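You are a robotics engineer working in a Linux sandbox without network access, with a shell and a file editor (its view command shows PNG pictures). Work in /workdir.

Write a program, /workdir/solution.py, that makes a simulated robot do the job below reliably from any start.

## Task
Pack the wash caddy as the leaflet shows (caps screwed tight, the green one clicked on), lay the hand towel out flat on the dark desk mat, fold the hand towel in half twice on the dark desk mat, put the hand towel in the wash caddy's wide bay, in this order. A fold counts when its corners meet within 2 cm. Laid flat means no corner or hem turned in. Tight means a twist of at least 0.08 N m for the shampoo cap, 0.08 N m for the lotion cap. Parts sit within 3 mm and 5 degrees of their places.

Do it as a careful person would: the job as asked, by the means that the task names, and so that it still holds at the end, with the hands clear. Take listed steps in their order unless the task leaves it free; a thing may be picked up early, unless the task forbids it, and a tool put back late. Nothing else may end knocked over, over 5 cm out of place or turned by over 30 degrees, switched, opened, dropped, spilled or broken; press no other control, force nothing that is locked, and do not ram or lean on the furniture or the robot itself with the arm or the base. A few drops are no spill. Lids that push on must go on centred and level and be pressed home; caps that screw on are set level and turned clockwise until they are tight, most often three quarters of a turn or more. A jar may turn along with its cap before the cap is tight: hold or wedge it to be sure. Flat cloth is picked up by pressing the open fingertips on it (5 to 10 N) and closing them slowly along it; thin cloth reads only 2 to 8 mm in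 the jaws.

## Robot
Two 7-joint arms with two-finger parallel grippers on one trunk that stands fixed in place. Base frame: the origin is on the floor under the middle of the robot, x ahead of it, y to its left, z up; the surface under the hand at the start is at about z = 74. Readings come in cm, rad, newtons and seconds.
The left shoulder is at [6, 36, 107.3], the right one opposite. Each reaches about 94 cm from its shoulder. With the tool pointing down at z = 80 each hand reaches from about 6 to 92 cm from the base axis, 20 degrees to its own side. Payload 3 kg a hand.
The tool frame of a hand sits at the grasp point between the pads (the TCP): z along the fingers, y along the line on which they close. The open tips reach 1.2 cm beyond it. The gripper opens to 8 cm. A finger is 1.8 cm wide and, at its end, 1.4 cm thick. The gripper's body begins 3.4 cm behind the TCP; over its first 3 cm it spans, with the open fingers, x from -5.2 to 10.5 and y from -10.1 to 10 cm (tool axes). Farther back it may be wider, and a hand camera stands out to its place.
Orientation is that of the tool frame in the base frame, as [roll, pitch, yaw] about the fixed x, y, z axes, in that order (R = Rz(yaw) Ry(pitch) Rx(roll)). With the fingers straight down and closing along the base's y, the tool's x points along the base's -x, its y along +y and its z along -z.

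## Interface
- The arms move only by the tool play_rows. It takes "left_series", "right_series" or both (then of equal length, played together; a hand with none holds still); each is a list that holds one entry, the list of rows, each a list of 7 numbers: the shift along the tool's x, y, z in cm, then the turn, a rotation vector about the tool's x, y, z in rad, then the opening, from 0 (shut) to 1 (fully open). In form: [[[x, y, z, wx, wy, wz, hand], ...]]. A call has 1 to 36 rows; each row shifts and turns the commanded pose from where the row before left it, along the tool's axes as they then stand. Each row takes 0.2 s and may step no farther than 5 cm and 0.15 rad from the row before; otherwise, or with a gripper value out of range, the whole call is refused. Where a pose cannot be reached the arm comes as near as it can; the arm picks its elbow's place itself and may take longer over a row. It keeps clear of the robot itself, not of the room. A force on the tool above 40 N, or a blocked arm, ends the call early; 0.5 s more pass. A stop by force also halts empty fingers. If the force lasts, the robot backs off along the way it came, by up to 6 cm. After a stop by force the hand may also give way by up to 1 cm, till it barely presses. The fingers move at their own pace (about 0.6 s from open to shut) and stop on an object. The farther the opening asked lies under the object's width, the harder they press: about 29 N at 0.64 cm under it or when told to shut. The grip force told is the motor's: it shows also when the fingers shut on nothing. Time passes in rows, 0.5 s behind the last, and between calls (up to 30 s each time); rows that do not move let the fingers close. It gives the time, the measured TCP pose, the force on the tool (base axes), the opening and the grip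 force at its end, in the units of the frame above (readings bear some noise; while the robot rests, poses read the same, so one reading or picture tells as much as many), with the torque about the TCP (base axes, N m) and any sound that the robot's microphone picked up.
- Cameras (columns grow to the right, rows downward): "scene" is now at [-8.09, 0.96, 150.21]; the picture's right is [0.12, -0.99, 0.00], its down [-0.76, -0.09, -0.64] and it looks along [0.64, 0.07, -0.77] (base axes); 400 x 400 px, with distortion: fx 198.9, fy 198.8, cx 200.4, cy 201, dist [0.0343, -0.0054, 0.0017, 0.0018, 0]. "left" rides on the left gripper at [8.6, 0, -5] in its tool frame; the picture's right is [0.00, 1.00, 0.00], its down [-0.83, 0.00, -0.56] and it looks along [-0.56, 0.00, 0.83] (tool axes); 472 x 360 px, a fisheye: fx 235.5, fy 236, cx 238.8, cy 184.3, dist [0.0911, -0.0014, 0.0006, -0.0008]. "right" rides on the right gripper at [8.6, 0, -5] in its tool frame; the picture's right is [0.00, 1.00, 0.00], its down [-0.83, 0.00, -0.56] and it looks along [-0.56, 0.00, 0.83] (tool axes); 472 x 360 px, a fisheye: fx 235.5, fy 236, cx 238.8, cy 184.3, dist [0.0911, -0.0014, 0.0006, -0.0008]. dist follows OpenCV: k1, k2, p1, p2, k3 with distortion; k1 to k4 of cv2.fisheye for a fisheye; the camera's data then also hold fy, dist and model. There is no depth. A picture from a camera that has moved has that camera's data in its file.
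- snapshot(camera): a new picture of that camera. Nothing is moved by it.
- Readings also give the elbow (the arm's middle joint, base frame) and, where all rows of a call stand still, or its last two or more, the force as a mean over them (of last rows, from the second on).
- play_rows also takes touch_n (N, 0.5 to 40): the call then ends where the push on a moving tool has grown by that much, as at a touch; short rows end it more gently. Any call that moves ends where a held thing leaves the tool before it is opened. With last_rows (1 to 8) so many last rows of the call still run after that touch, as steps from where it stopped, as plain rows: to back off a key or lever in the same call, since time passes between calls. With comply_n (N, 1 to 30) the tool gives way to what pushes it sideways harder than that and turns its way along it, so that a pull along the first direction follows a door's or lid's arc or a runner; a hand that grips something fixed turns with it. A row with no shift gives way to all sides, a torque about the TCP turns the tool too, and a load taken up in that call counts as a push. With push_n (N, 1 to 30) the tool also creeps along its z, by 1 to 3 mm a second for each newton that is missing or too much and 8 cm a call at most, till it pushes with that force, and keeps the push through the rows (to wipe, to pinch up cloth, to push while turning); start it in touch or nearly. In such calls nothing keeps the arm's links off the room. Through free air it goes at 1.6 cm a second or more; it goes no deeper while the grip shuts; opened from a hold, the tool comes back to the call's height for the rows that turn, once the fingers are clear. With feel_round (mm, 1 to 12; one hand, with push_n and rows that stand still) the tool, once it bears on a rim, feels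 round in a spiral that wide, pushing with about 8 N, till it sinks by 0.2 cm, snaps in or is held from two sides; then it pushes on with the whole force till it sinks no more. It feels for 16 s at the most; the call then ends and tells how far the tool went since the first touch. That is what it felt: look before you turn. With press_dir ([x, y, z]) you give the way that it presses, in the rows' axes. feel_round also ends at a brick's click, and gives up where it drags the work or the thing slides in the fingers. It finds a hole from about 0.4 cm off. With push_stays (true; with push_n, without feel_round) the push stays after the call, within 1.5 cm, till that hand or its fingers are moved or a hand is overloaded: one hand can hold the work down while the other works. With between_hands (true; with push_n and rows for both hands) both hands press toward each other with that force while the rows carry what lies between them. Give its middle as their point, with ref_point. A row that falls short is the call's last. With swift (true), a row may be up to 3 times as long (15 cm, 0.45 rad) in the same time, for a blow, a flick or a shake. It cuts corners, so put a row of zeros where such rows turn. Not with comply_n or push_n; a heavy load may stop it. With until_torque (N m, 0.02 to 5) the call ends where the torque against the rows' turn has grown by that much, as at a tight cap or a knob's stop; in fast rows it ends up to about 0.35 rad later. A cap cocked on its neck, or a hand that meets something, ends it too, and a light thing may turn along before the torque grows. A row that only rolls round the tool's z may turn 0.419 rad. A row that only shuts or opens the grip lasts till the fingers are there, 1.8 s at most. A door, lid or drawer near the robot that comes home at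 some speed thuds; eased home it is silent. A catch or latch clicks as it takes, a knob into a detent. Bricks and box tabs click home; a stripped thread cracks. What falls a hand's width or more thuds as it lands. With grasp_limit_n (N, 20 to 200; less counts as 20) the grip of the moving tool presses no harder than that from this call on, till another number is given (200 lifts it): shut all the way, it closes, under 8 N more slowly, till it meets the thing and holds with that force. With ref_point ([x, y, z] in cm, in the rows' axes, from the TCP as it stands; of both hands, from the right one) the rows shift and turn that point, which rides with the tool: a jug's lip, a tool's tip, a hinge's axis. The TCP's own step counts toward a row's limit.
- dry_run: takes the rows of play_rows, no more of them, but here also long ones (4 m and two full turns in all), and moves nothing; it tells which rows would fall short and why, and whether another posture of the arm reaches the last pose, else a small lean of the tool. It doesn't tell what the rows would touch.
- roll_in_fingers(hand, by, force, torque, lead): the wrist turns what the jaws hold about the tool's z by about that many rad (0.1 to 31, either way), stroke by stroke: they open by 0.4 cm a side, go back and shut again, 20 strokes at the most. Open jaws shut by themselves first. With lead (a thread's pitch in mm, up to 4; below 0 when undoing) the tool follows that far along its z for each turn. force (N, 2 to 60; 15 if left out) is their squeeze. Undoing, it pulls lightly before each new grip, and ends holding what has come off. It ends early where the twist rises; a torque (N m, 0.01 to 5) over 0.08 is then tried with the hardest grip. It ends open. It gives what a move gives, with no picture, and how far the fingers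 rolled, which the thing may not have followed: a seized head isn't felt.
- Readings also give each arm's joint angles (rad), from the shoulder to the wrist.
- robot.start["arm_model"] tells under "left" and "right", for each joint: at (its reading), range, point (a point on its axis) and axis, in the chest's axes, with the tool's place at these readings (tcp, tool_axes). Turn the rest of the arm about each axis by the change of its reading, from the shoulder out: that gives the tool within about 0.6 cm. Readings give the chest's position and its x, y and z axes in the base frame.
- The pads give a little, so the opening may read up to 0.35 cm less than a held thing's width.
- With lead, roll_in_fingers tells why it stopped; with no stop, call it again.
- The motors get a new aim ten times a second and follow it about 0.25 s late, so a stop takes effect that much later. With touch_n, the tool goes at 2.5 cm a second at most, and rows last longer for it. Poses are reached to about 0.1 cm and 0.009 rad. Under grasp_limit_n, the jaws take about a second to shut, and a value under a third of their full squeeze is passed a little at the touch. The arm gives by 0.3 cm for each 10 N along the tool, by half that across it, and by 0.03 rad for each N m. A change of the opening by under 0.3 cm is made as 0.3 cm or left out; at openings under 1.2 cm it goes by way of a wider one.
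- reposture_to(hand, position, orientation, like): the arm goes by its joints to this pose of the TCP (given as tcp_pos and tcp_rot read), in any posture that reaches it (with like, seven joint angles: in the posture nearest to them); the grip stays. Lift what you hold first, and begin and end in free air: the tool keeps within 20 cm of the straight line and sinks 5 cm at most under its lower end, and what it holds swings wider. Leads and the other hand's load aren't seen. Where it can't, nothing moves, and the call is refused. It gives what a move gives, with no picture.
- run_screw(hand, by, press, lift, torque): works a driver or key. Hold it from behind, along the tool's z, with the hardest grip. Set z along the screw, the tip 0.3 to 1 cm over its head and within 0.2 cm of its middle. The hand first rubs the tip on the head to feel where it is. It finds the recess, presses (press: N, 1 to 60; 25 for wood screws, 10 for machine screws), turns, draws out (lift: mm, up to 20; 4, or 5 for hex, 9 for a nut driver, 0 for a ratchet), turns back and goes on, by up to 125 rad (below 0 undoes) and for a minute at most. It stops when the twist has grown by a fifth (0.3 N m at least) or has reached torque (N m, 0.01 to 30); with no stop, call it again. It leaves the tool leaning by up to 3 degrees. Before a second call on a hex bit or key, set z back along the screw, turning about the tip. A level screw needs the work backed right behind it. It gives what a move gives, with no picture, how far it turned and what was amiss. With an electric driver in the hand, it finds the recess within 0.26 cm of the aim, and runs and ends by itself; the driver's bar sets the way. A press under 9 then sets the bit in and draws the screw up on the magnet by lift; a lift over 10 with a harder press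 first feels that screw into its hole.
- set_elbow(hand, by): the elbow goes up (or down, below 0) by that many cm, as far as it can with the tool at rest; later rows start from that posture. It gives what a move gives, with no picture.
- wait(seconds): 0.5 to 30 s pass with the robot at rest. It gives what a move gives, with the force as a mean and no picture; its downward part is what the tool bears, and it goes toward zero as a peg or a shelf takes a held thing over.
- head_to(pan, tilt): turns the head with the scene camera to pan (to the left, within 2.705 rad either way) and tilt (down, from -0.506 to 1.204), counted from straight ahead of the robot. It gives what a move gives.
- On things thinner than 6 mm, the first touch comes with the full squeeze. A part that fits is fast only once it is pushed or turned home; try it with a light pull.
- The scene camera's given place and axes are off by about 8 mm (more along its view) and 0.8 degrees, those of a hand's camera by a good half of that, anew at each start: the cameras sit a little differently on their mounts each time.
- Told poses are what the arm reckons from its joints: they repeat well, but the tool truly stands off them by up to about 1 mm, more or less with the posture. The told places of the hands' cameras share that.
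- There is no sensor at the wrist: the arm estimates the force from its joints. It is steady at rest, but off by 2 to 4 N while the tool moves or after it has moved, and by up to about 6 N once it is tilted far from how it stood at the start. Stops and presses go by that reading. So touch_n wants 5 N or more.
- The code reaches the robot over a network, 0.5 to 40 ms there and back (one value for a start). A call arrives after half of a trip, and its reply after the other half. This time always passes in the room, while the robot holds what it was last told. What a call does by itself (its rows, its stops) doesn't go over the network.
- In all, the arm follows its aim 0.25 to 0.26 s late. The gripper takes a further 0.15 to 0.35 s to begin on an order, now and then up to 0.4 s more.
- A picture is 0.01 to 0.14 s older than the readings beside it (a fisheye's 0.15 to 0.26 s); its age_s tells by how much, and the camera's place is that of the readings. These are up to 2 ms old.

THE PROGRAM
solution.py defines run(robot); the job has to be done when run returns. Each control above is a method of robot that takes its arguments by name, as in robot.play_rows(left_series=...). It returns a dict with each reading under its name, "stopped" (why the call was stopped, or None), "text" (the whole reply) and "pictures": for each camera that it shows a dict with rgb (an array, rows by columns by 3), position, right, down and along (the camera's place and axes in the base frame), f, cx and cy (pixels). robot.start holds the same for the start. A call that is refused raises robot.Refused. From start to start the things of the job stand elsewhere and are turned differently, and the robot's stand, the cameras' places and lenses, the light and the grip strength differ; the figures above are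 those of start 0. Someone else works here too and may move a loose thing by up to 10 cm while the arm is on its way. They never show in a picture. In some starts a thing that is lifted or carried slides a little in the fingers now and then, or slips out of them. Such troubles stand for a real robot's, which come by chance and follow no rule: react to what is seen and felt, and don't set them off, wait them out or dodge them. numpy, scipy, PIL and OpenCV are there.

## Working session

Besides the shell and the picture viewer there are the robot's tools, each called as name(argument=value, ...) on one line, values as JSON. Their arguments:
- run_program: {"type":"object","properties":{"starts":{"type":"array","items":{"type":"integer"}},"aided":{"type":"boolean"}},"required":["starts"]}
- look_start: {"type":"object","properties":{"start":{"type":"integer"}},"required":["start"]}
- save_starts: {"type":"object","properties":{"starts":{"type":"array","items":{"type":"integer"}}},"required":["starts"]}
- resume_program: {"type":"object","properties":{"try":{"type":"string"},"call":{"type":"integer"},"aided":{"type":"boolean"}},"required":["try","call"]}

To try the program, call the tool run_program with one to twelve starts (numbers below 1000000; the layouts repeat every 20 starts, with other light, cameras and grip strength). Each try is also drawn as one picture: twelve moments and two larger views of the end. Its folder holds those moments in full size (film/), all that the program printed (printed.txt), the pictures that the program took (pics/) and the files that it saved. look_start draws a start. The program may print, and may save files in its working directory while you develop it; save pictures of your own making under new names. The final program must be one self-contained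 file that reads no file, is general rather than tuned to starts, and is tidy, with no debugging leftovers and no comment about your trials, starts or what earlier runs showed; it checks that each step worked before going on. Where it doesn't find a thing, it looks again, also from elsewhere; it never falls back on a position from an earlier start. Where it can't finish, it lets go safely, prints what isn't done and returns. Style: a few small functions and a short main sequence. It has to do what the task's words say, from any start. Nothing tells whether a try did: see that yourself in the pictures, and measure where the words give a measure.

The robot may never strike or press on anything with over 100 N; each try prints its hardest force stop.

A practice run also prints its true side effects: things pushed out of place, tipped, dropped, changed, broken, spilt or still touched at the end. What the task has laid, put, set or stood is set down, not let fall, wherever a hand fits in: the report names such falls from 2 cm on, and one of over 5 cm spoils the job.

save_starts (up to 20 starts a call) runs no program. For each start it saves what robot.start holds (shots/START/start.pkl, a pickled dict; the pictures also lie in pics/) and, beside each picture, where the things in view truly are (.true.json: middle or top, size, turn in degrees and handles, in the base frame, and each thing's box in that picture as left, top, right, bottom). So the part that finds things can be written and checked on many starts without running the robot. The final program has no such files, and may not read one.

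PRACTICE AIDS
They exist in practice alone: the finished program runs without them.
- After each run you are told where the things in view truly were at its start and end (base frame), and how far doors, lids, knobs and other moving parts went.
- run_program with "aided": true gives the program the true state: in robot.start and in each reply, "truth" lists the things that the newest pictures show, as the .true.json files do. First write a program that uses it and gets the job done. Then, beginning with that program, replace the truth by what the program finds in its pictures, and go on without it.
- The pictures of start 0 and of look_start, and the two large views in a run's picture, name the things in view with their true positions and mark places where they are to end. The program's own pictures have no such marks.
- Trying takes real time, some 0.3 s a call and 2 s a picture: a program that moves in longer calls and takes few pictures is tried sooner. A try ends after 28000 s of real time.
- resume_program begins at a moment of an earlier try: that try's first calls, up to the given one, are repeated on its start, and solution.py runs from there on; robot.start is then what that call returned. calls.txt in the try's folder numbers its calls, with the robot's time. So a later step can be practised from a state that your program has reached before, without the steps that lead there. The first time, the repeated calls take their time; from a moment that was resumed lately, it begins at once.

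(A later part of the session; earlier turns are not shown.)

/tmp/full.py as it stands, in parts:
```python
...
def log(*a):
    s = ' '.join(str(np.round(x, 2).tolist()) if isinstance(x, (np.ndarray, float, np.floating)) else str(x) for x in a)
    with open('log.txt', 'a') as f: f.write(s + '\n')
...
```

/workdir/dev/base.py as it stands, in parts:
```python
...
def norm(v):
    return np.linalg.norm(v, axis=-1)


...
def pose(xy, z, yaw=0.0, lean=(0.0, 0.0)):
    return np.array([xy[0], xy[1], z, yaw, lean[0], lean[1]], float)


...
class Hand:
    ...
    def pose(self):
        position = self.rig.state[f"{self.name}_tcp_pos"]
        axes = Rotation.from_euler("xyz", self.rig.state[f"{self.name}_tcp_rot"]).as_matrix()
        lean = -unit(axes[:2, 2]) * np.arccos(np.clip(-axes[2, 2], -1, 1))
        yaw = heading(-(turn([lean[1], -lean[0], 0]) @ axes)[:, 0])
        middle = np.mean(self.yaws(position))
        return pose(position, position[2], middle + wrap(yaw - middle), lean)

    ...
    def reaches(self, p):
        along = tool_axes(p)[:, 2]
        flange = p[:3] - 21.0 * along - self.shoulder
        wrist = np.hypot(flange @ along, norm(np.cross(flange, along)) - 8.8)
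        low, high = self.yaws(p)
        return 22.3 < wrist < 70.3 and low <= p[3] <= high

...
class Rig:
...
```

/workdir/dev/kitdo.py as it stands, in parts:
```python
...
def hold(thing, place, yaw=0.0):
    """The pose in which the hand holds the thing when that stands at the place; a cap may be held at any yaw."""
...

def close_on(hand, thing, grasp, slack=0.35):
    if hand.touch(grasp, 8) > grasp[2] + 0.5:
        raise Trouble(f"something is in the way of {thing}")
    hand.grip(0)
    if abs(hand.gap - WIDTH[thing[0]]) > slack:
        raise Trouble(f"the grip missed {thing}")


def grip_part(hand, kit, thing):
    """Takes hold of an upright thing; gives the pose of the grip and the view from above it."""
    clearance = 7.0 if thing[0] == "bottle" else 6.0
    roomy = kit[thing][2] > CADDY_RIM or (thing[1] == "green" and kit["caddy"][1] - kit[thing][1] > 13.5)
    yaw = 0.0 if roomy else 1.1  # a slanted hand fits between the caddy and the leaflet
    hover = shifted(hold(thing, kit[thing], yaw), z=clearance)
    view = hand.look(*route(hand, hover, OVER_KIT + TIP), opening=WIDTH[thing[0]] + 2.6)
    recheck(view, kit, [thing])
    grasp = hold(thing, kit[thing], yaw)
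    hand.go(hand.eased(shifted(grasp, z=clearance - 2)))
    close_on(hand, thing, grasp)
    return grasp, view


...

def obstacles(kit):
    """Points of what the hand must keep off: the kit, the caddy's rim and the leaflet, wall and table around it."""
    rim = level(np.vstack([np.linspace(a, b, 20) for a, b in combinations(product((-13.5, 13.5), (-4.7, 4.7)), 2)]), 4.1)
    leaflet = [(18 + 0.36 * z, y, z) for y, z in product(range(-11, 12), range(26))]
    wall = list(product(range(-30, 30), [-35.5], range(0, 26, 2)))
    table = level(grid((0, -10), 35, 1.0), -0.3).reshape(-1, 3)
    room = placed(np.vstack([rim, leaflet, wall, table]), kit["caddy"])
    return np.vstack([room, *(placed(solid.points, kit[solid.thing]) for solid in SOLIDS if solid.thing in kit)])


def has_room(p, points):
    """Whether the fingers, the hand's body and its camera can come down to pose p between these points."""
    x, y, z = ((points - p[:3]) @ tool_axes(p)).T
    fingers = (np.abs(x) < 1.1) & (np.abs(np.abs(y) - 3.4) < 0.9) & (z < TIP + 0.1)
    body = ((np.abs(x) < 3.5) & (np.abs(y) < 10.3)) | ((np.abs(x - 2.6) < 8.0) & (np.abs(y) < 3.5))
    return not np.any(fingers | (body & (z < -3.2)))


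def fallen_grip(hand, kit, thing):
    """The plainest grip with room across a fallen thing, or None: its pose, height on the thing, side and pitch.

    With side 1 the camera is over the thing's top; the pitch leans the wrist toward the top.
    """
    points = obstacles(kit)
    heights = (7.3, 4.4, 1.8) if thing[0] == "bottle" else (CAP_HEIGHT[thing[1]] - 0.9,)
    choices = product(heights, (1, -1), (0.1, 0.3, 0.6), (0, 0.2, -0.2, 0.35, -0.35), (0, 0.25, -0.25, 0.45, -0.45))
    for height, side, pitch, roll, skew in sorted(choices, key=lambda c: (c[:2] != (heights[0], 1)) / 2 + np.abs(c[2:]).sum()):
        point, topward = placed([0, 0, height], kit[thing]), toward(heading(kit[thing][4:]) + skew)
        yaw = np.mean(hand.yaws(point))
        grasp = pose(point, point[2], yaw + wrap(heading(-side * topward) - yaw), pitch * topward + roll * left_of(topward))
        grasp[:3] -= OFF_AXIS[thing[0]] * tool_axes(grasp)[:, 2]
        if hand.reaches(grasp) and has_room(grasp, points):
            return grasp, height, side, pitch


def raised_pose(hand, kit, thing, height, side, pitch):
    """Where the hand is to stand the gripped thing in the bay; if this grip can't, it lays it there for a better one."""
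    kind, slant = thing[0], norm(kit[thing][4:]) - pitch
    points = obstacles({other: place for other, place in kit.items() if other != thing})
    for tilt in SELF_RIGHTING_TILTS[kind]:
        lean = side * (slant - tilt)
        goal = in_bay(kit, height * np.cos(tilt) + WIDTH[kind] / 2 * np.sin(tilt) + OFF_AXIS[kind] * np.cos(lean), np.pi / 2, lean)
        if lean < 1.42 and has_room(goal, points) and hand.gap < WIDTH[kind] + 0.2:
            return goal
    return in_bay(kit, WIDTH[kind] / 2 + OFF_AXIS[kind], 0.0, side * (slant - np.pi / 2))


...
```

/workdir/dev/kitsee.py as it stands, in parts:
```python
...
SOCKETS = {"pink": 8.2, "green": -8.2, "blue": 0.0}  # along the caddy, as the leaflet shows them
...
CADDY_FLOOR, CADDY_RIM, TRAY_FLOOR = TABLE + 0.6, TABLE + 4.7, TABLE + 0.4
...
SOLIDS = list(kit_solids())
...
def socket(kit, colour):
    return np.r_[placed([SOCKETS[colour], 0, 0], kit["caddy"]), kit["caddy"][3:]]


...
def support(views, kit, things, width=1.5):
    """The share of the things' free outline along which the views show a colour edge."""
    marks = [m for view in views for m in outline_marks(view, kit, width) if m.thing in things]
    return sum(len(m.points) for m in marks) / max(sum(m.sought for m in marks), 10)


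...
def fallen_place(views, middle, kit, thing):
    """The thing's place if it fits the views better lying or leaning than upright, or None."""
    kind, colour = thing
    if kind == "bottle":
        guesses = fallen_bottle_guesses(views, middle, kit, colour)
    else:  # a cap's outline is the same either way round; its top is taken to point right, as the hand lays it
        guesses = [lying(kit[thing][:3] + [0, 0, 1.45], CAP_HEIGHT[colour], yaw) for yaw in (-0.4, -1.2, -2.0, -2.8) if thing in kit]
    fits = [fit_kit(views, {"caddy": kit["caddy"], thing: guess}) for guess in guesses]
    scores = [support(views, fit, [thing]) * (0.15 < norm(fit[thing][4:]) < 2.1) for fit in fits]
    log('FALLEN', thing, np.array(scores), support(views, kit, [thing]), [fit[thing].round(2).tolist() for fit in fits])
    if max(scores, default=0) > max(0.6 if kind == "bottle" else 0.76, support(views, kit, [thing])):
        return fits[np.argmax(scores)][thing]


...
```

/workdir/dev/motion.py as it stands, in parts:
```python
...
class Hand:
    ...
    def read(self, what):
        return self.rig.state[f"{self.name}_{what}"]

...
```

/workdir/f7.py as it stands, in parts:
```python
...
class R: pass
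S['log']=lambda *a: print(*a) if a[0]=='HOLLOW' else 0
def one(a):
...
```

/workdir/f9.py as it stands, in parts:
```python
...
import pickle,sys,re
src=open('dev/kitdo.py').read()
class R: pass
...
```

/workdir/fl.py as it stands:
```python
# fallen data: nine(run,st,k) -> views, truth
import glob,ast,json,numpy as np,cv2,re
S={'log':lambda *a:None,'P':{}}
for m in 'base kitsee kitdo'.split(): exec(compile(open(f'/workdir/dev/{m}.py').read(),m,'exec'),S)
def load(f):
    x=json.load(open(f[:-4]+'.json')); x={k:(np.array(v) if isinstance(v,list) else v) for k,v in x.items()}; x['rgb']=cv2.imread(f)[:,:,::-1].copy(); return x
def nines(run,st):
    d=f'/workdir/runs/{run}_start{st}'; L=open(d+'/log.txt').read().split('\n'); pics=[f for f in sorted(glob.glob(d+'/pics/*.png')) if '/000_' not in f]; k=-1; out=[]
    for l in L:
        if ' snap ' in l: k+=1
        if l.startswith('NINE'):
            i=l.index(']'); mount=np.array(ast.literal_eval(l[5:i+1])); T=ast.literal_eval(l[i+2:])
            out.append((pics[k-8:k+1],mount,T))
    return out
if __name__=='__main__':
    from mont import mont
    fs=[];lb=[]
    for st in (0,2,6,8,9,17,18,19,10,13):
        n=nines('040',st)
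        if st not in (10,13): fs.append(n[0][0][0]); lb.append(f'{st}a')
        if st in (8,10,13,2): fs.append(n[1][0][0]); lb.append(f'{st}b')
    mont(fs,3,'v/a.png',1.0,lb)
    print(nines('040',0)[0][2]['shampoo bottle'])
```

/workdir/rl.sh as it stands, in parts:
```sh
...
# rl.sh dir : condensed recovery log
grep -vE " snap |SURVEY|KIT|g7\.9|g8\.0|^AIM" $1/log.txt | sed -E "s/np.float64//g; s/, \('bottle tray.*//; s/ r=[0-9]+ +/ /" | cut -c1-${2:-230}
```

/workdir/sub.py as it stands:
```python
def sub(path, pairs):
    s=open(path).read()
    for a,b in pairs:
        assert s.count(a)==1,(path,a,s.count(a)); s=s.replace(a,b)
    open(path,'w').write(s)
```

```bash
cd /workdir; for s in 2 6 14 17 19; do echo "== $s"; grep -E "^(DROP|NEXT|RAISE|GOAL|HOLLOW|TROUBLE|NO ROOM|GIVE|FALLEN|SURVEY)" runs/047_start$s/log.txt | sed -E "s/np.float64//g; s/\{'size.*//" | cut -c1-200 | head -24; done; grep -h "stop\|F\[" runs/047_start19/log.txt | grep -i "stopped" | cut -c1-250 | tail -3
```

```text
== 2
SURVEY [(0.94), (0.98), (0.87), (0.94), (0.96), (0.9), (1.0)]
DROP ('cap', 'green') 5.91 [0.0, 0.0, 0.0, 0.0, -0.1, 0.12]
FALLEN ('cap', 'green') [] 0.0 []
SURVEY [(0.92), (0.99), (1.0), (0.98), (0.96), (0.84)]
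FALLEN ('cap', 'green') [] 0.0 []
SURVEY [(0.93), (0.99), (1.0), (0.98), (0.97), (0.86)]
FALLEN ('cap', 'green') [] 0.0 []
SURVEY [(0.93), (0.99), (1.0), (0.98), (0.97), (0.88)]
FALLEN ('cap', 'green') [] 0.0 []
SURVEY [(0.92), (0.99), (1.0), (0.98), (0.98), (0.89)]
GIVE UP cannot find [('cap', 'green')]
== 6
SURVEY [(0.93), (0.96), (0.88), (0.93), (0.93), (0.92), (1.0)]
DROP ('cap', 'pink') 3.81 [0.0, 0.0, 0.0, 0.0, -0.24, 0.02]
FALLEN ('cap', 'green') [0.4, 0.4, 0.29, 0.26] 0.74 [[51.34, -53.44, 75.81, -0.56, 0.96, -0.71], [52.21, -53.13, 75.46, -1.31, 0.44, -1.16], [53.19, -52.86, 75.68, -2.16, -0.2, -1.29], [55.22, -55.05,
SURVEY [(0.87), (0.99), (0.98), (1.0), (0.74), (0.95), (0.91)]
NEXT ('cap', 'pink') [49.34, -55.32, 74.45, 0.0, 0.0, 0.0] [49.4, -55.1, 75.4] -75.0 180 
HOLLOW 0.38999998569488525
TROUBLE ('cap', 'pink') stood upside down
FALLEN ('cap', 'pink') [0.73, 0.97, 0.96, 0.76] 0.64 [[47.04, -24.09, 76.14, -0.84, 1.55, -0.17], [48.09, -23.26, 76.18, -1.06, 0.05, -1.63], [48.14, -23.25, 76.17, -0.96, -0.04, -1.64], [49.14, -23.8
SURVEY [(0.9), (0.9), (0.98), (0.8), (0.93), (0.85), (1.0)]
NEXT ('cap', 'pink') [48.1, -23.26, 76.18, -1.02, 0.02, -1.63] [48.1, -24.2, 76.1] -1.0 90 
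RAISE [48.12, -24.4, 76.51, -1.56, 0.0, -0.1] [1.1, -1, 0.1]
GOAL [45.44, -23.69, 76.45, 0.0, 0.1, 0.0]
FALLEN ('cap', 'pink') [0.94, 0.56, 0.57, 0.96] 0.55 [[44.11, -24.78, 76.03, -0.12, 1.56, -0.05], [45.3, -23.8, 75.8, -0.83, -0.08, -1.58], [45.31, -23.95, 76.13, -1.89, -0.51, -1.63], [46.1, -24.84, 
SURVEY [(0.91), (0.89), (0.95), (0.75), (0.92), (0.85), (1.0)]
NEXT ('cap', 'pink') [46.09, -24.89, 76.09, -2.6, -1.57, 0.03] [45.1, -24.8, 76.1] 89.0 90 
RAISE [44.95, -24.86, 76.49, -0.02, -0.1, 0.0] [1.1, 1, 0.1]
GOAL [45.42, -23.68, 76.62, 1.57, 0.0, 0.86]
SURVEY [(0.93), (0.86), (0.79), (1.0), (0.98), (0.95), (1.0)]
NEXT ('cap', 'pink') [45.77, -22.83, 74.41, 0.09, 0.0, 0.0] [45.7, -23.1, 75.6] -176.0 180 
HOLLOW 0.4300000071525574
TROUBLE ('cap', 'pink') stood upside down
FALLEN ('cap', 'pink') [0.67, 0.94, 0.94, 0.74] 0.66 [[44.37, -23.33, 75.87, -0.36, 1.36, -0.3], [45.14, -22.66, 76.2, -1.02, 0.26, -1.61], [45.22, -22.65, 76.2, -0.95, 0.17, -1.64], [46.33, -23.11, 7
SURVEY [(0.91), (0.9), (0.94), (0.75), (0.91), (0.84), (1.0)]
NEXT ('cap', 'pink') [45.15, -22.66, 76.21, -1.03, 0.25, -1.62] [45.3, -23.6, 76.1] -173.0 90 
== 14
SURVEY [(0.93), (0.97), (0.86), (0.86), (0.93), (0.9), (1.0)]
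DROP ('cap', 'green') 7.89 [0.0, 0.0, 0.0, 0.0, 0.25, -0.06]
FALLEN ('cap', 'green') [0.84, 0.24, 0.24, 0.85] 0.35 [[51.87, -36.52, 75.97, -0.54, 1.52, 0.28], [52.92, -34.02, 77.9, -1.21, 0.38, -1.3], [54.69, -34.83, 76.08, -2.08, -0.64, -1.43], [55.4, -35.86, 
SURVEY [(0.94), (0.98), (1.0), (1.0), (0.85), (0.96), (0.95)]
NEXT ('cap', 'green') [55.41, -35.87, 76.04, -3.09, -1.56, -0.29] [53.8, -36.1, 75.8] -79.0 90 
NO ROOM
== 17
SURVEY [(0.91), (0.96), (0.87), (0.9), (0.97), (0.95), (1.0)]
DROP ('cap', 'green') 13.48 [0.0, 0.0, 0.0, 0.0, 0.15, 0.13]
FALLEN ('cap', 'green') [0.21, 0.21, 0.74, 0.19] 0.25 [[43.33, -49.04, 74.97, -0.68, 1.53, -0.16], [43.6, -46.52, 77.0, -1.25, 1.17, -1.42], [45.6, -47.91, 76.8, -2.05, -0.71, -1.79], [47.66, -48.6, 7
SURVEY [(0.94), (1.0), (1.0), (1.0), (0.25), (0.95), (0.83)]
FALLEN ('cap', 'green') [0.35, 0.24, 0.69, 0.28] 0.25 [[43.54, -49.3, 74.37, -0.47, 0.68, 0.31], [43.42, -46.84, 76.58, -1.27, 1.23, -1.22], [45.59, -47.89, 76.8, -2.09, -0.72, -1.79], [46.37, -48.15,
SURVEY [(0.94), (1.0), (1.0), (1.0), (0.25), (0.95), (0.85)]
FALLEN ('cap', 'green') [0.24, 0.24, 0.73, 0.36] 0.28 [[43.21, -49.1, 75.15, -0.79, 1.66, -0.19], [43.59, -46.6, 77.17, -1.35, 1.25, -1.44], [45.61, -47.9, 76.8, -2.06, -0.72, -1.79], [46.18, -48.07, 
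SURVEY [(0.95), (1.0), (1.0), (1.0), (0.28), (0.96), (0.87)]
FALLEN ('cap', 'green') [0.21, 0.2, 0.76, 0.39] 0.3 [[43.21, -49.1, 74.72, -0.46, 1.53, -0.19], [43.97, -46.92, 75.35, -0.98, 0.69, -0.69], [45.63, -47.91, 76.78, -2.06, -0.72, -1.79], [46.11, -48.28,
SURVEY [(0.95), (1.0), (1.0), (1.0), (0.3), (0.96), (0.88)]
GIVE UP cannot find [('cap', 'green')]
== 19
SURVEY [(0.94), (0.97), (0.88), (0.88), (0.91), (0.91), (1.0)]
DROP ('cap', 'blue') 13.73 [0.0, 0.0, 0.0, 0.0, 0.08, -0.0]
FALLEN ('cap', 'pink') [0.6, 0.66, 0.63, 0.58] 0.74 [[59.22, -54.99, 75.35, -0.04, 1.41, -0.71], [59.67, -54.56, 75.31, -1.51, 0.68, -1.41], [60.43, -54.48, 75.57, -2.34, -0.47, -1.69], [61.2, -55.71,
FALLEN ('cap', 'green') [0.42, 0.44, 0.26, 0.22] 0.62 [[65.77, -53.43, 75.62, -0.59, 0.93, -0.76], [66.24, -53.37, 75.37, -1.25, 0.74, -0.98], [67.46, -52.6, 75.97, -1.96, -0.09, -1.22], [67.64, -53.3
SURVEY [(0.92), (0.99), (0.74), (0.95), (0.62), (0.91), (1.0)]
NEXT ('cap', 'blue') [56.35, -53.12, 74.43, -0.1, 0.0, 0.0] [56.2, -52.9, 75.4] -161.0 180 
TROUBLE something is in the way of ('cap', 'blue')
SURVEY [(0.96), (0.85), (1.0), (1.0), (0.99), (0.93), (0.99)]
NEXT ('cap', 'blue') [56.33, -53.08, 74.42, -0.35, 0.0, 0.0] [56.2, -52.9, 75.4] -161.0 180 
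TROUBLE something is in the way of ('cap', 'blue')
SURVEY [(0.97), (0.85), (1.0), (1.0), (0.99), (1.0), (0.98)]
NEXT ('cap', 'blue') [56.33, -53.09, 74.42, -0.36, 0.0, 0.0] [56.2, -52.9, 75.4] -161.0 180 
TROUBLE something is in the way of ('cap', 'blue')
SURVEY [(0.93), (0.85), (1.0), (1.0), (0.98), (0.97), (1.0)]
NEXT ('cap', 'blue') [56.34, -53.07, 74.42, -0.36, 0.0, 0.0] [56.2, -52.9, 75.4] -161.0 180 
TROUBLE something is in the way of ('cap', 'blue')
SURVEY [(0.97), (0.85), (1.0), (1.0), (0.97), (0.93), (0.99)]
NEXT ('cap', 'blue') [56.34, -53.08, 74.43, -0.35, 0.0, 0.0] [56.2, -52.9, 75.4] -161.0 180 
TROUBLE something is in the way of ('cap', 'blue')
SURVEY [(0.97), (0.84), (1.0), (1.0), (0.98), (1.0), (0.99)]
NEXT ('cap', 'blue') [56.39, -53.11, 74.43, -0.36, 0.0, 0.0] [56.3, -52.9, 75.4] -161.0 180 
TROUBLE something is in the way of ('cap', 'blue')
SURVEY [(0.92), (0.85), (1.0), (1.0), (1.0), (1.0), (0.97)]
NEXT ('cap', 'blue') [56.37, -53.1, 74.43, -0.33, 0.0, 0.0] [56.3, -52.9, 75.4] -161.0 180 
  #122 t=217.6 r=334  {'touch_n': 8} r:p[56.48, -52.92, 77.62] F[0.4, -1.0, 0.4] g5.5 q[-0.8, 0.6, 0.4, 2.2, -0.5, 0.4, -1.1] stopped in row 7 (right hand): the force on the tool changed by as much as was asked; the commanded pose now lies on the row
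  #134 t=240.7 r=368  {'touch_n': 8} r:p[56.42, -52.95, 77.61] F[-0.5, -0.9, 0.3] g5.5 q[-0.9, 0.6, 0.5, 2.2, -0.7, 0.5, -1.0] stopped in row 7 (right hand): the force on the tool changed by as much as was asked; the commanded pose now lies on the ro
  #146 t=264.1 r=400  {'touch_n': 8} r:p[56.45, -53.05, 77.64] F[0.4, 0.0, -0.4] g5.5 q[-1.1, 0.7, 0.7, 2.2, -0.8, 0.5, -0.9] stopped in row 7 (right hand): the force on the tool changed by as much as was asked; the commanded pose now lies on the row
```

```bash
cd /workdir; grep -h "^FALLEN ('bottle" runs/04[45]_start*/log.txt | sed -E 's/ \[\[.*//' | awk '{print $4,$5,$6}' | tr '\n' ';'; echo
cat > f14.py <<'E'
from fl import *
import pickle
globals().update({k:v for k,v in S.items() if not k.startswith('__')})
class R: pass
r=R(); r.start=pickle.load(open('shots/0/start.pkl','rb')); hand=Rig(r).right
cx,cy=53.5,-17
def kit0(done):
    kit={'caddy':pose((cx,cy-9.75),CADDY_FLOOR)}
    for c in SOCKETS: kit['bottle',c]=socket(kit,c)
    for c,x in (('pink',0),('blue',-8.5),('green',8.5)): kit['cap',c]=pose((cx+x,cy-27.5),TRAY_FLOOR) if c not in done else pose(kit['bottle',c],83)
    return kit
Y=(1.1,0.0,0.6,1.6,-0.5,2.1,-1.1)
for c,done in (('pink',[]),('blue',['pink']),('green',['pink','blue'])):
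    th=('cap',c); kit=kit0(done); pts=obstacles({k:v for k,v in kit.items() if k!=th})
    print(c,[int(has_room(hold(th,kit[th],y),pts)) for y in Y])
    for y in np.arange(-18,-31,-1.5):
        o=''
        for x in np.arange(-12,12.1,1.5):
            p=pose((cx+x,cy+y),TRAY_FLOOR)
            if any(norm(p[:2]-v[:2])<2.95 for k,v in kit.items() if k!=th): o+='  # '; continue
            cur=0.0 if c=='green' and kit['caddy'][1]-p[1]>13.5 else 1.1
            ok=[i for i,a in enumerate(Y) if has_room(hold(th,p,a),pts)]
            o+=f" {'+' if has_room(hold(th,p,cur),pts) else '-'}{ok[0] if ok else 'x'} "
        print(f'{y:6.1f}',o)
E
python3 f14.py
```

```text
pink [1, 1, 1, 1, 1, 1, 1]
 -18.0  +0  +0  +0  +0  +0  -3  -3  -3  -3  -3  +0  -3  -3  -3  -3  -x  -x 
 -19.5  +0  +0  +0  +0  +0  +0  +0  +0  +0  +0  +0  +0  +0  +0  +0  -4  -4 
 -21.0  +0  +0  +0  +0  +0  +0  +0  +0  +0  +0  +0  +0  +0  +0  +0  +0  +0 
 -22.5  +0  +0  +0  +0  +0  +0  +0  +0  +0  +0  +0  +0  +0  +0  +0  +0  +0 
 -24.0  -1  -3  +0  +0  +0  +0  +0  +0  +0  +0  +0  -1  -3  +0  +0  +0  +0 
 -25.5  -1   #   #   #  +0  +0  +0  +0  +0  +0  +0  -1  -1   #   #   #  +0 
 -27.0  -1   #   #   #   #  -1  +0  +0  +0  +0  -1  -1   #   #   #   #  -1 
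 -28.5  -1   #   #   #   #  -1  -1  +0  +0  +0  +0  +0   #   #   #   #  -1 
 -30.0  +0  +0   #   #  -3  -1  +0  +0  +0  +0  +0  +0  +0   #   #  -3  -1 
blue [1, 1, 1, 1, 1, 1, 1]
 -18.0  +0  +0  +0  +0  +0  -3  -3  -3  -3  -3  +0  -3  -3  -3  -3  -x  -x 
 -19.5  +0  +0  +0  +0  +0  +0  +0  +0  +0  +0  +0  +0  +0  +0  +0  -4  -4 
 -21.0  +0  +0  +0  +0  +0  +0  +0  +0  +0  +0  +0  +0  +0  +0  +0  +0  +0 
 -22.5  +0  +0  +0  +0  +0  +0  +0  +0  +0  +0  +0  +0  +0  +0  +0  +0  +0 
 -24.0  +0  +0  +0  +0  +0  +0  +0  +0  +0  +0  +0  -1  -3  +0  +0  +0  +0 
 -25.5  +0  +0  +0  +0  +0  +0  +0  +0  +0  +0  +0  -1  -1   #   #   #  +0 
 -27.0  +0  +0  +0  +0  +0  +0  +0  +0  +0  +0  -1  -1   #   #   #   #  -1 
 -28.5  +0  +0  +0  +0  +0  +0  +0  +0  +0  +0  +0  +0   #   #   #   #  -1 
 -30.0  +0  +0  +0  +0  +0  +0  +0  +0  +0  +0  +0  +0  +0   #   #  -3  -1 
green [1, 1, 1, 1, 1, 1, 1]
 -18.0  -6  -6  -x  -x  -x  -x  -x  -x  -x  -x  -x  -x  -x  -x  -x  -x  -x 
 -19.5  -2  -6  -x  -3  -3  -3  -3  -3  -3  +0  -3  -3  -3  -x  -4  -4  -x 
 -21.0  -2  -2  -3  -3  -3  -3  -3  +0  +0  +0  +0  -3  -2  -3  -3  -4  -x 
 -22.5  +0  +0  +0  +0  +0  +0  +0  +0  +0  +0  +0  +0  +0  +0  +0  +0  -1 
 -24.0  +0  +0  +0  +0  +0  +0  +0  +0  +0  +0  +0  +0  +0  +0  +0  +0  +0 
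 -25.5  +0  +0  +0  +0  +0  +0  +0  +0  +0  +0  +0  +0  +0  +0  +0  +0  +0 
 -27.0  +0  +0  +0  +0  +0  +0  +0  +0  +0  +0  +0  +0  +0  +0  +0  +0  +0 
 -28.5  +0  +0  +0  +0  +0  +0  +0  +0  +0  +0  +0  +0  +0  +0  +0  +0  +0 
 -30.0  +0  +0  +0  +0  +0  +0  +0  +0  +0  +0  +0  +0  +0  +0  +0  +0  +0 
```

```bash
cd /workdir; grep -h "^FALLEN" runs/04[45]_start*/log.txt | cut -c1-42 | tr '\n' ';'; echo; grep -h "^FALLEN ('cap" runs/04[67]_start*/log.txt | python3 -c "
import sys,re,ast
for l in sys.stdin:
    m=re.match(r'FALLEN \(.*?\) (\[.*?\]) (\S+)',l); s=ast.literal_eval(m[1])
    if s: print((max(s),float(m[2])),end=' ')"
```

```text
FALLEN blue [np.float64(0.7648725212464589;FALLEN blue [np.float64(0.4807692307692308;FALLEN blue [np.float64(0.8364197530864198;FALLEN blue [np.float64(0.7947368421052632;FALLEN blue [np.float64(0.0), np.float64(0;FALLEN green [np.float64(0.653333333333333;FALLEN green [np.float64(0.0), np.float64(;FALLEN blue [np.float64(0.3467741935483871;FALLEN blue [np.float64(0.0), np.float64(0;FALLEN pink [np.float64(0.9108108108108108;FALLEN pink [np.float64(0.8126649076517151;FALLEN pink [np.float64(0.6157894736842106;FALLEN pink [np.float64(0.0), np.float64(0;FALLEN green [np.float64(0.635135135135135;FALLEN green [np.float64(0.0), np.float64(;FALLEN pink [np.float64(0.6718346253229974;FALLEN pink [np.float64(0.4824281150159744;FALLEN green [np.float64(0.575268817204301;FALLEN green [np.float64(0.610215053763440;FALLEN green [np.float64(0.777486910994764;FALLEN green [np.float64(0.0), np.float64(;
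(0.75, 0.57) (0.77, 0.53) (0.61, 0.3) (0.66, 0.37) (0.91, 0.31) (0.39, 0.51) (0.42, 0.55) (0.42, 0.55) (0.42, 0.56) (0.42, 0.57) (0.89, 0.47) (0.96, 0.62) (0.98, 0.48) (0.38, 0.67) (0.92, 0.57) (0.93, 0.53) (0.84, 0.42) (0.98, 0.68) (0.96, 0.57) (0.92, 0.59) (0.85, 0.35) (0.74, 0.25) (0.69, 0.25) (0.73, 0.28) (0.76, 0.3) (0.97, 0.63) (0.46, 0.67) (0.96, 0.62) (0.66, 0.74) (0.44, 0.62) (0.76, 0.74) (0.93, 0.61) (0.4, 0.74) (0.97, 0.64) (0.96, 0.55) (0.94, 0.66) (0.88, 0.45) 
```

```bash
cd /workdir; grep -h "^FALLEN" runs/04[45]_start*/log.txt | sed -E 's/np.float64//g' | python3 -c "
import sys,re,ast
for l in sys.stdin:
    m=re.match(r'FALLEN \w+ (\[.*?\]) (\S+)',l); s=ast.literal_eval(m[1])
    if s: print((round(max(s),2),float(m[2])),end=' ')"
```

```text
Traceback (most recent call last):
  File "<string>", line 5, in <module>
    if s: print((round(max(s),2),float(m[2])),end=' ')
                                 ~~~~~^^^^^^
ValueError: could not convert string to float: '[[72.9,'
```

```bash
cd /workdir; python3 - <<'E'
from sub import sub
sub('dev/kitsee.py',[
('''> max(0.6 if kind == "bottle" else 0.76, support(views, kit, [thing])):''','''> max(0.6, support(views, kit, [thing]) + 0.15):'''),
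('''if it fits the views better lying''','''if it fits the views clearly better lying'''),
])
s=open('dev/kitdo.py').read()
a=s.index('def obstacles'); b=s.index('def fallen_grip')
blk=s[a:b]; s=s[:a]+s[b:]
s=s.replace('def close_on(hand, thing, grasp',blk+'def close_on(hand, thing, grasp')
open('dev/kitdo.py','w').write(s)
sub('dev/kitdo.py',[
('''def obstacles(kit):
    """Points of what the hand must keep off: the kit, the caddy's rim and the leaflet, wall and table around it."""''',
'''def obstacles(kit, but=None):
    """Points of what the hand must keep off: the kit but for one thing, and the leaflet, wall and table around it."""'''),
('''for solid in SOLIDS if solid.thing in kit)])''','''for solid in SOLIDS if solid.thing != but)])'''),
('''    points = obstacles({other: place for other, place in kit.items() if other != thing})
''','''    points = obstacles(kit, thing)
'''),
('''def close_on(hand, thing, grasp''','''def grip_yaw(hand, kit, thing):
    """A yaw at which the hand has room round the standing thing; round a low cap it is slanted, to miss the tray's rim."""
    points = obstacles(kit, thing)
    first = 0.0 if kit[thing][2] > CADDY_RIM or thing[1] == "green" else 1.1
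    grasps = (hold(thing, kit[thing], yaw) for yaw in (first, 1.1, 1.6, 0.6, 0.0, -0.5, 2.1, -1.1))
    return next((p[3] for p in grasps if hand.reaches(p) and has_room(p, points)), 1.1)


def close_on(hand, thing, grasp'''),
('''    roomy = kit[thing][2] > CADDY_RIM or (thing[1] == "green" and kit["caddy"][1] - kit[thing][1] > 13.5)
    yaw = 0.0 if roomy else 1.1  # a slanted hand fits between the caddy and the leaflet
''','''    yaw = grip_yaw(hand, kit, thing)
    log('YAW', thing, yaw)
'''),
])
E
sed -i "s/if a\[0\]=='HOLLOW' else 0/if 0 else (print(a[1],a[2].max(initial=0).round(2),round(a[3],2)) if a[0]=='FALLEN' else 0)/" f7.py; time python3 f7.py 2>&1 | cut -c1-210
cat > f15.py <<'E'
from fl import *
import pickle
globals().update({k:v for k,v in S.items() if not k.startswith('__')})
class R: pass
for st in range(20):
    r=R(); r.start=pickle.load(open(f'shots/{st}/start.pkl','rb')); hand=Rig(r).right
    T={t['name']:t for t in (lambda j: j if isinstance(j,list) else j.get('things',j))(json.load(open(glob.glob(f'shots/{st}/**/*scene*.true.json',recursive=True)[0])))}
    cx,cy=T['wash caddy']['centre'][:2]; o=[]
    for c,done in (('pink',[]),('blue',['pink']),('green',['pink','blue'])):
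        kit={'caddy':pose((cx,cy-9.75),CADDY_FLOOR)}
        for k in SOCKETS: kit['bottle',k]=socket(kit,k)
        for k,x in (('pink',0),('blue',-8.5),('green',8.5)): kit['cap',k]=pose((cx+x,cy-27.5),TRAY_FLOOR) if k not in done else pose(kit['bottle',k],83)
        o.append(grip_yaw(hand,kit,('cap',c)))
        kit['cap',c]=pose(kit['bottle',c],83.7); o.append(grip_yaw(hand,kit,('cap',c)))
    print(st,cx,cy,np.round(o,1).tolist(),end=' | ')
E
python3 f15.py
```

```text
('bottle', 'pink') 0.87 0.2
('bottle', 'pink') 0.84 0.2
('bottle', 'blue') 0.84 0.11
('bottle', 'blue') 0.79 0.16
('cap', 'blue') 0.91 0.66
('bottle', 'pink') 0.85 0.0
('bottle', 'green') 0.82 0.42
('bottle', 'pink') 0.87 0.04
('bottle', 'green') 0.83 0.42
('cap', 'blue') 0.87 0.72
('bottle', 'blue') 0.75 0.18
('bottle', 'blue') 0.77 0.15
('bottle', 'green') 0.78 0.12
('bottle', 'blue') 0.79 0.1
('bottle', 'pink') 0.81 0.12
('bottle', 'pink') 0.79 0.11
('bottle', 'blue') 0.79 0.19
('bottle', 'green') 0.83 0.36
('bottle', 'green') 0.84 0.43
('cap', 'blue') 0.98 0.59
('bottle', 'pink') 0.85 0.57
('bottle', 'pink') 0.86 0.59
('bottle', 'green') 0.8 0.11
0 0 n6 bp:90/90 e0.3  bg:0/0 e0.2  bb:0/0 e0.2  cp:0/0 e0.2  cb:0/0 e0.2  cg:0/0 e0.2  ('bottle', 'pink')
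     ('bottle', 'pink') h-108 ([42.01, -36.13, 77.82, 1.26, -0.03, -0.1], 7.3, 1, 0.1, [55.44, -3.74, 82.27, 1.57, 0.0, 1.38])
0 1 n6 bp:90/90 e0.3  bg:0/0 e0.2  bb:0/0 e0.2  cp:0/0 e0.2  cb:0/0 e0.2  cg:0/0 e0.2  ('bottle', 'pink')
     ('bottle', 'pink') h-108 ([42.02, -36.13, 77.83, 1.26, -0.03, -0.1], 7.3, 1, 0.1, [55.43, -3.74, 82.28, 1.57, 0.0, 1.37])
2 0 n6 bp:0/0 e0.1  bg:0/0 e0.2  bb:85/85 e0.2  cp:0/0 e0.2  cb:0/0 e0.1  cg:0/0 e0.1  ('bottle', 'blue')
     ('bottle', 'blue') h-69 ([57.27, -41.67, 78.2, 1.93, 0.04, -0.09], 7.3, 1, 0.1, [55.38, -8.66, 82.39, 1.57, 0.0, 1.28])
2 1 n6 bp:0/0 e0.2  bg:0/0 e0.2  bb:85/85 e0.2  cp:0/0 e0.2  cb:0/0 e0.1  cg:0/0 e0.1  ('bottle', 'blue')
     ('bottle', 'blue') h-69 ([57.29, -41.67, 78.22, 1.93, 0.04, -0.09], 7.3, 1, 0.1, [55.38, -8.67, 82.39, 1.57, 0.0, 1.28])
4 0 n3 bp:0/0 e0.1  bg:0/0 e0.1  bb:0/0 e0.2  cp:0/0 e0.2  cb:0/0 e0.1  cg:0/0 e0.2  ('bottle', 'green')
4 1 n3 bp:0/0 e0.1  bg:0/0 e0.2  bb:0/0 e0.2  cp:0/0 e0.2  cb:0/0 e0.1  cg:0/0 e0.2  ('bottle', 'green')
6 0 n6 bp:84/84 e0.1  bg:0/0 e0.1  bb:0/0 e0.1  cp:0/0 e0.2  cb:0/0 e0.1  cg:0/0 e0.2  ('bottle', 'green')
     ('bottle', 'pink') h65 None
6 1 n6 bp:84/84 e0.1  bg:0/0 e0.1  bb:0/0 e0.1  cp:0/0 e0.2  cb:0/0 e0.1  cg:0/0 e0.1  ('bottle', 'green')
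     ('bottle', 'pink') h65 None
8 0 n6 bp:0/0 e0.1  bg:0/0 e0.1  bb:90/90 e0.1  cp:0/0 e0.1  cb:0/0 e0.1  cg:0/0 e0.1  ('bottle', 'blue')
     ('bottle', 'blue') h-86 ([71.81, -46.05, 77.13, 1.64, 0.01, -0.1], 7.3, 1, 0.1, [55.5, -13.45, 82.29, 1.57, 0.0, 1.37])
8 1 n6 bp:0/0 e0.1  bg:0/0 e0.1  bb:90/89 e0.1  cp:0/0 e0.1  cb:90/88 e0.1  cg:0/0 e0.1  ('bottle', 'blue')
     ('bottle', 'blue') h-87 ([71.8, -46.05, 77.15, 1.63, 0.01, -0.1], 7.3, 1, 0.1, [55.51, -13.47, 82.29, 1.57, 0.0, 1.36])
     ('cap', 'blue') h-110 ([42.1, -37.63, 76.35, 1.22, -0.03, -0.09], 1.1, 1, 0.1, [55.51, -13.47, 76.64, 1.57, 0.0, 0.78])
9 0 n6 bp:90/89 e0.2  bg:30/30 e0.2  bb:0/0 e0.2  cp:0/0 e0.2  cb:0/0 e0.2  cg:0/0 e0.2  ('bottle', 'pink')
     ('bottle', 'pink') h0 ([38.78, -33.15, 77.57, 0.0, 0.1, 0.0], 7.3, -1, 0.1, [45.39, -8.66, 77.6, 0.0, 0.12, 0.0])
     ('bottle', 'green') h0 ([48.14, -32.93, 82.97, 3.15, 0.1, 0.0], 7.3, 1, 0.1, [45.39, -8.66, 83.18, 1.57, 0.0, 0.32])
9 1 n6 bp:90/89 e0.3  bg:30/29 e0.3  bb:0/0 e0.2  cp:0/0 e0.2  cb:0/0 e0.2  cg:0/0 e0.2  ('bottle', 'pink')
     ('bottle', 'pink') h0 ([38.84, -33.23, 77.63, 0.0, 0.1, 0.0], 7.3, -1, 0.1, [45.46, -8.72, 77.6, 0.0, 0.12, 0.0])
     ('bottle', 'green') h1 ([48.16, -32.98, 83.07, 3.16, 0.1, 0.0], 7.3, 1, 0.1, [45.46, -8.72, 83.19, 1.57, 0.0, 0.31])
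10 0 n6 bp:0/0 e0.1  bg:33/32 e0.2  bb:0/0 e0.1  cp:0/0 e0.1  cb:0/0 e0.1  cg:0/0 e0.1  ('bottle', 'green')
     ('bottle', 'green') h-3 ([58.49, -37.24, 82.91, 3.09, 0.1, -0.01], 7.3, 1, 0.1, [55.6, -13.66, 83.16, 1.57, 0.0, 0.36])
10 1 n6 bp:0/0 e0.1  bg:33/32 e0.3  bb:0/0 e0.1  cp:0/0 e0.2  cb:90/89 e0.1  cg:0/0 e0.1  ('bottle', 'green')
     ('bottle', 'green') h-3 ([58.51, -37.22, 82.88, 3.09, 0.1, -0.0], 7.3, 1, 0.1, [55.59, -13.64, 83.16, 1.57, 0.0, 0.37])
     ('cap', 'blue') h-71 ([42.24, -44.74, 76.32, 1.9, 0.03, -0.09], 1.1, 1, 0.1, [55.59, -13.64, 76.63, 1.57, 0.0, 0.8])
13 0 n3 bp:0/0 e0.1  bg:0/0 e0.1  bb:0/0 e0.1  cp:0/0 e0.1  cb:0/0 e0.2  cg:0/0 e0.1  ('bottle', 'green')
13 1 n6 bp:0/0 e0.1  bg:0/0 e0.2  bb:0/0 e0.1  cp:0/0 e0.2  cb:90/0 e0.5  cg:0/0 e0.1  ('bottle', 'green')
17 0 n6 bp:0/0 e0.1  bg:0/0 e0.1  bb:90/90 e0.1  cp:0/0 e0.1  cb:0/0 e0.1  cg:0/0 e0.1  ('bottle', 'blue')
     ('bottle', 'blue') h-118 ([56.49, -45.8, 77.51, 1.09, -0.05, -0.09], 7.3, 1, 0.1, [55.65, -13.53, 82.28, 1.57, 0.0, 1.37])
17 1 n6 bp:0/0 e0.1  bg:0/0 e0.1  bb:90/90 e0.1  cp:0/0 e0.1  cb:0/0 e0.1  cg:0/0 e0.1  ('bottle', 'blue')
     ('bottle', 'blue') h-117 ([56.51, -45.81, 77.42, 1.09, -0.05, -0.09], 7.3, 1, 0.1, [55.65, -13.53, 82.27, 1.57, 0.0, 1.38])
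18 0 n6 bp:23/22 e0.2  bg:0/0 e0.2  bb:0/0 e0.2  cp:0/0 e0.2  cb:0/0 e0.2  cg:0/0 e0.2  ('bottle', 'pink')
     ('bottle', 'pink') h90 ([49.68, -36.71, 83.27, -1.56, -0.0, 0.1], 7.3, 1, 0.1, [55.37, -18.53, 83.22, 1.57, 0.0, 0.19])
18 1 n6 bp:23/22 e0.2  bg:0/0 e0.2  bb:0/0 e0.2  cp:0/0 e0.2  cb:0/0 e0.2  cg:0/0 e0.2  ('bottle', 'pink')
     ('bottle', 'pink') h90 ([49.69, -36.69, 83.26, -1.57, -0.0, 0.1], 7.3, 1, 0.1, [55.38, -18.52, 83.22, 1.57, 0.0, 0.19])
19 0 n6 bp:0/0 e0.0  bg:90/89 e0.2  bb:0/0 e0.1  cp:0/0 e0.1  cb:0/0 e0.1  cg:0/0 e0.1  ('bottle', 'green')
     ('bottle', 'green') h-123 ([54.16, -55.56, 77.45, 1.0, 0.11, -0.19], 7.3, 1, 0.1, [60.59, -23.68, 82.29, 1.57, 0.0, 1.36])
19 1 n6 bp:0/0 e0.0  bg:90/89 e0.2  bb:0/0 e0.1  cp:0/0 e0.1  cb:0/0 e0.1  cg:0/0 e0.1  ('bottle', 'green')
     ('bottle', 'green') h-123 ([54.19, -55.54, 77.45, 1.0, 0.11, -0.19], 7.3, 1, 0.1, [60.6, -23.68, 82.29, 1.57, 0.0, 1.36])
0 53.5 -7.0 [1.1, 0.0, 1.1, 0.0, 0.0, 0.0] | 1 58.5 -22.0 [1.1, 0.0, 1.1, 0.0, 0.0, 0.0] | 2 53.5 -12.0 [1.1, 0.0, 1.1, 0.0, 0.0, 0.0] | 3 53.5 -27.0 [1.1, 0.0, 1.1, 0.0, 0.0, 0.0] | 4 48.5 -17.0 [1.1, 0.0, 1.1, 0.0, 0.0, 0.0] | 5 53.5 -12.0 [1.1, 0.0, 1.1, 0.0, 0.0, 0.0] | 6 43.5 -27.0 [1.1, 0.0, 1.1, 0.0, 0.0, 0.0] | 7 48.5 -27.0 [1.1, 0.0, 1.1, 0.0, 0.0, 0.0] | 8 53.5 -17.0 [1.1, 0.0, 1.1, 0.0, 0.0, 0.0] | 9 43.5 -12.0 [1.1, 0.0, 1.1, 0.0, 0.0, 0.0] | 10 53.5 -17.0 [1.1, 0.0, 1.1, 0.0, 0.0, 0.0] | 11 48.5 -17.0 [1.1, 0.0, 1.1, 0.0, 0.0, 0.0] | 12 48.5 -17.0 [1.1, 0.0, 1.1, 0.0, 0.0, 0.0] | 13 43.5 -17.0 [1.1, 0.0, 1.1, 0.0, 0.0, 0.0] | 14 48.5 -17.0 [1.1, 0.0, 1.1, 0.0, 0.0, 0.0] | 15 48.5 -17.0 [1.1, 0.0, 1.1, 0.0, 0.0, 0.0] | 16 48.5 -17.0 [1.1, 0.0, 1.1, 0.0, 0.0, 0.0] | 17 53.5 -17.0 [1.1, 0.0, 1.1, 0.0, 0.0, 0.0] | 18 53.5 -22.0 [1.1, 0.0, 1.1, 0.0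, 0.0, 0.0] | 19 58.5 -27.0 [1.1, 0.0, 1.1, 0.0, 0.0, 0.0] | 
real	1m44.503s
user	3m22.012s
sys	0m0.771s
```

```bash
cd /workdir; sed -i 's/support(views, kit, \[thing\]) + 0.15)/support(views, kit, [thing]) + 0.1)/' dev/kitsee.py; python3 clean.py; python3 -c "import solution"; cp solution.py dev/solution_048.py
```

```text
1347 lines; longest 148
```

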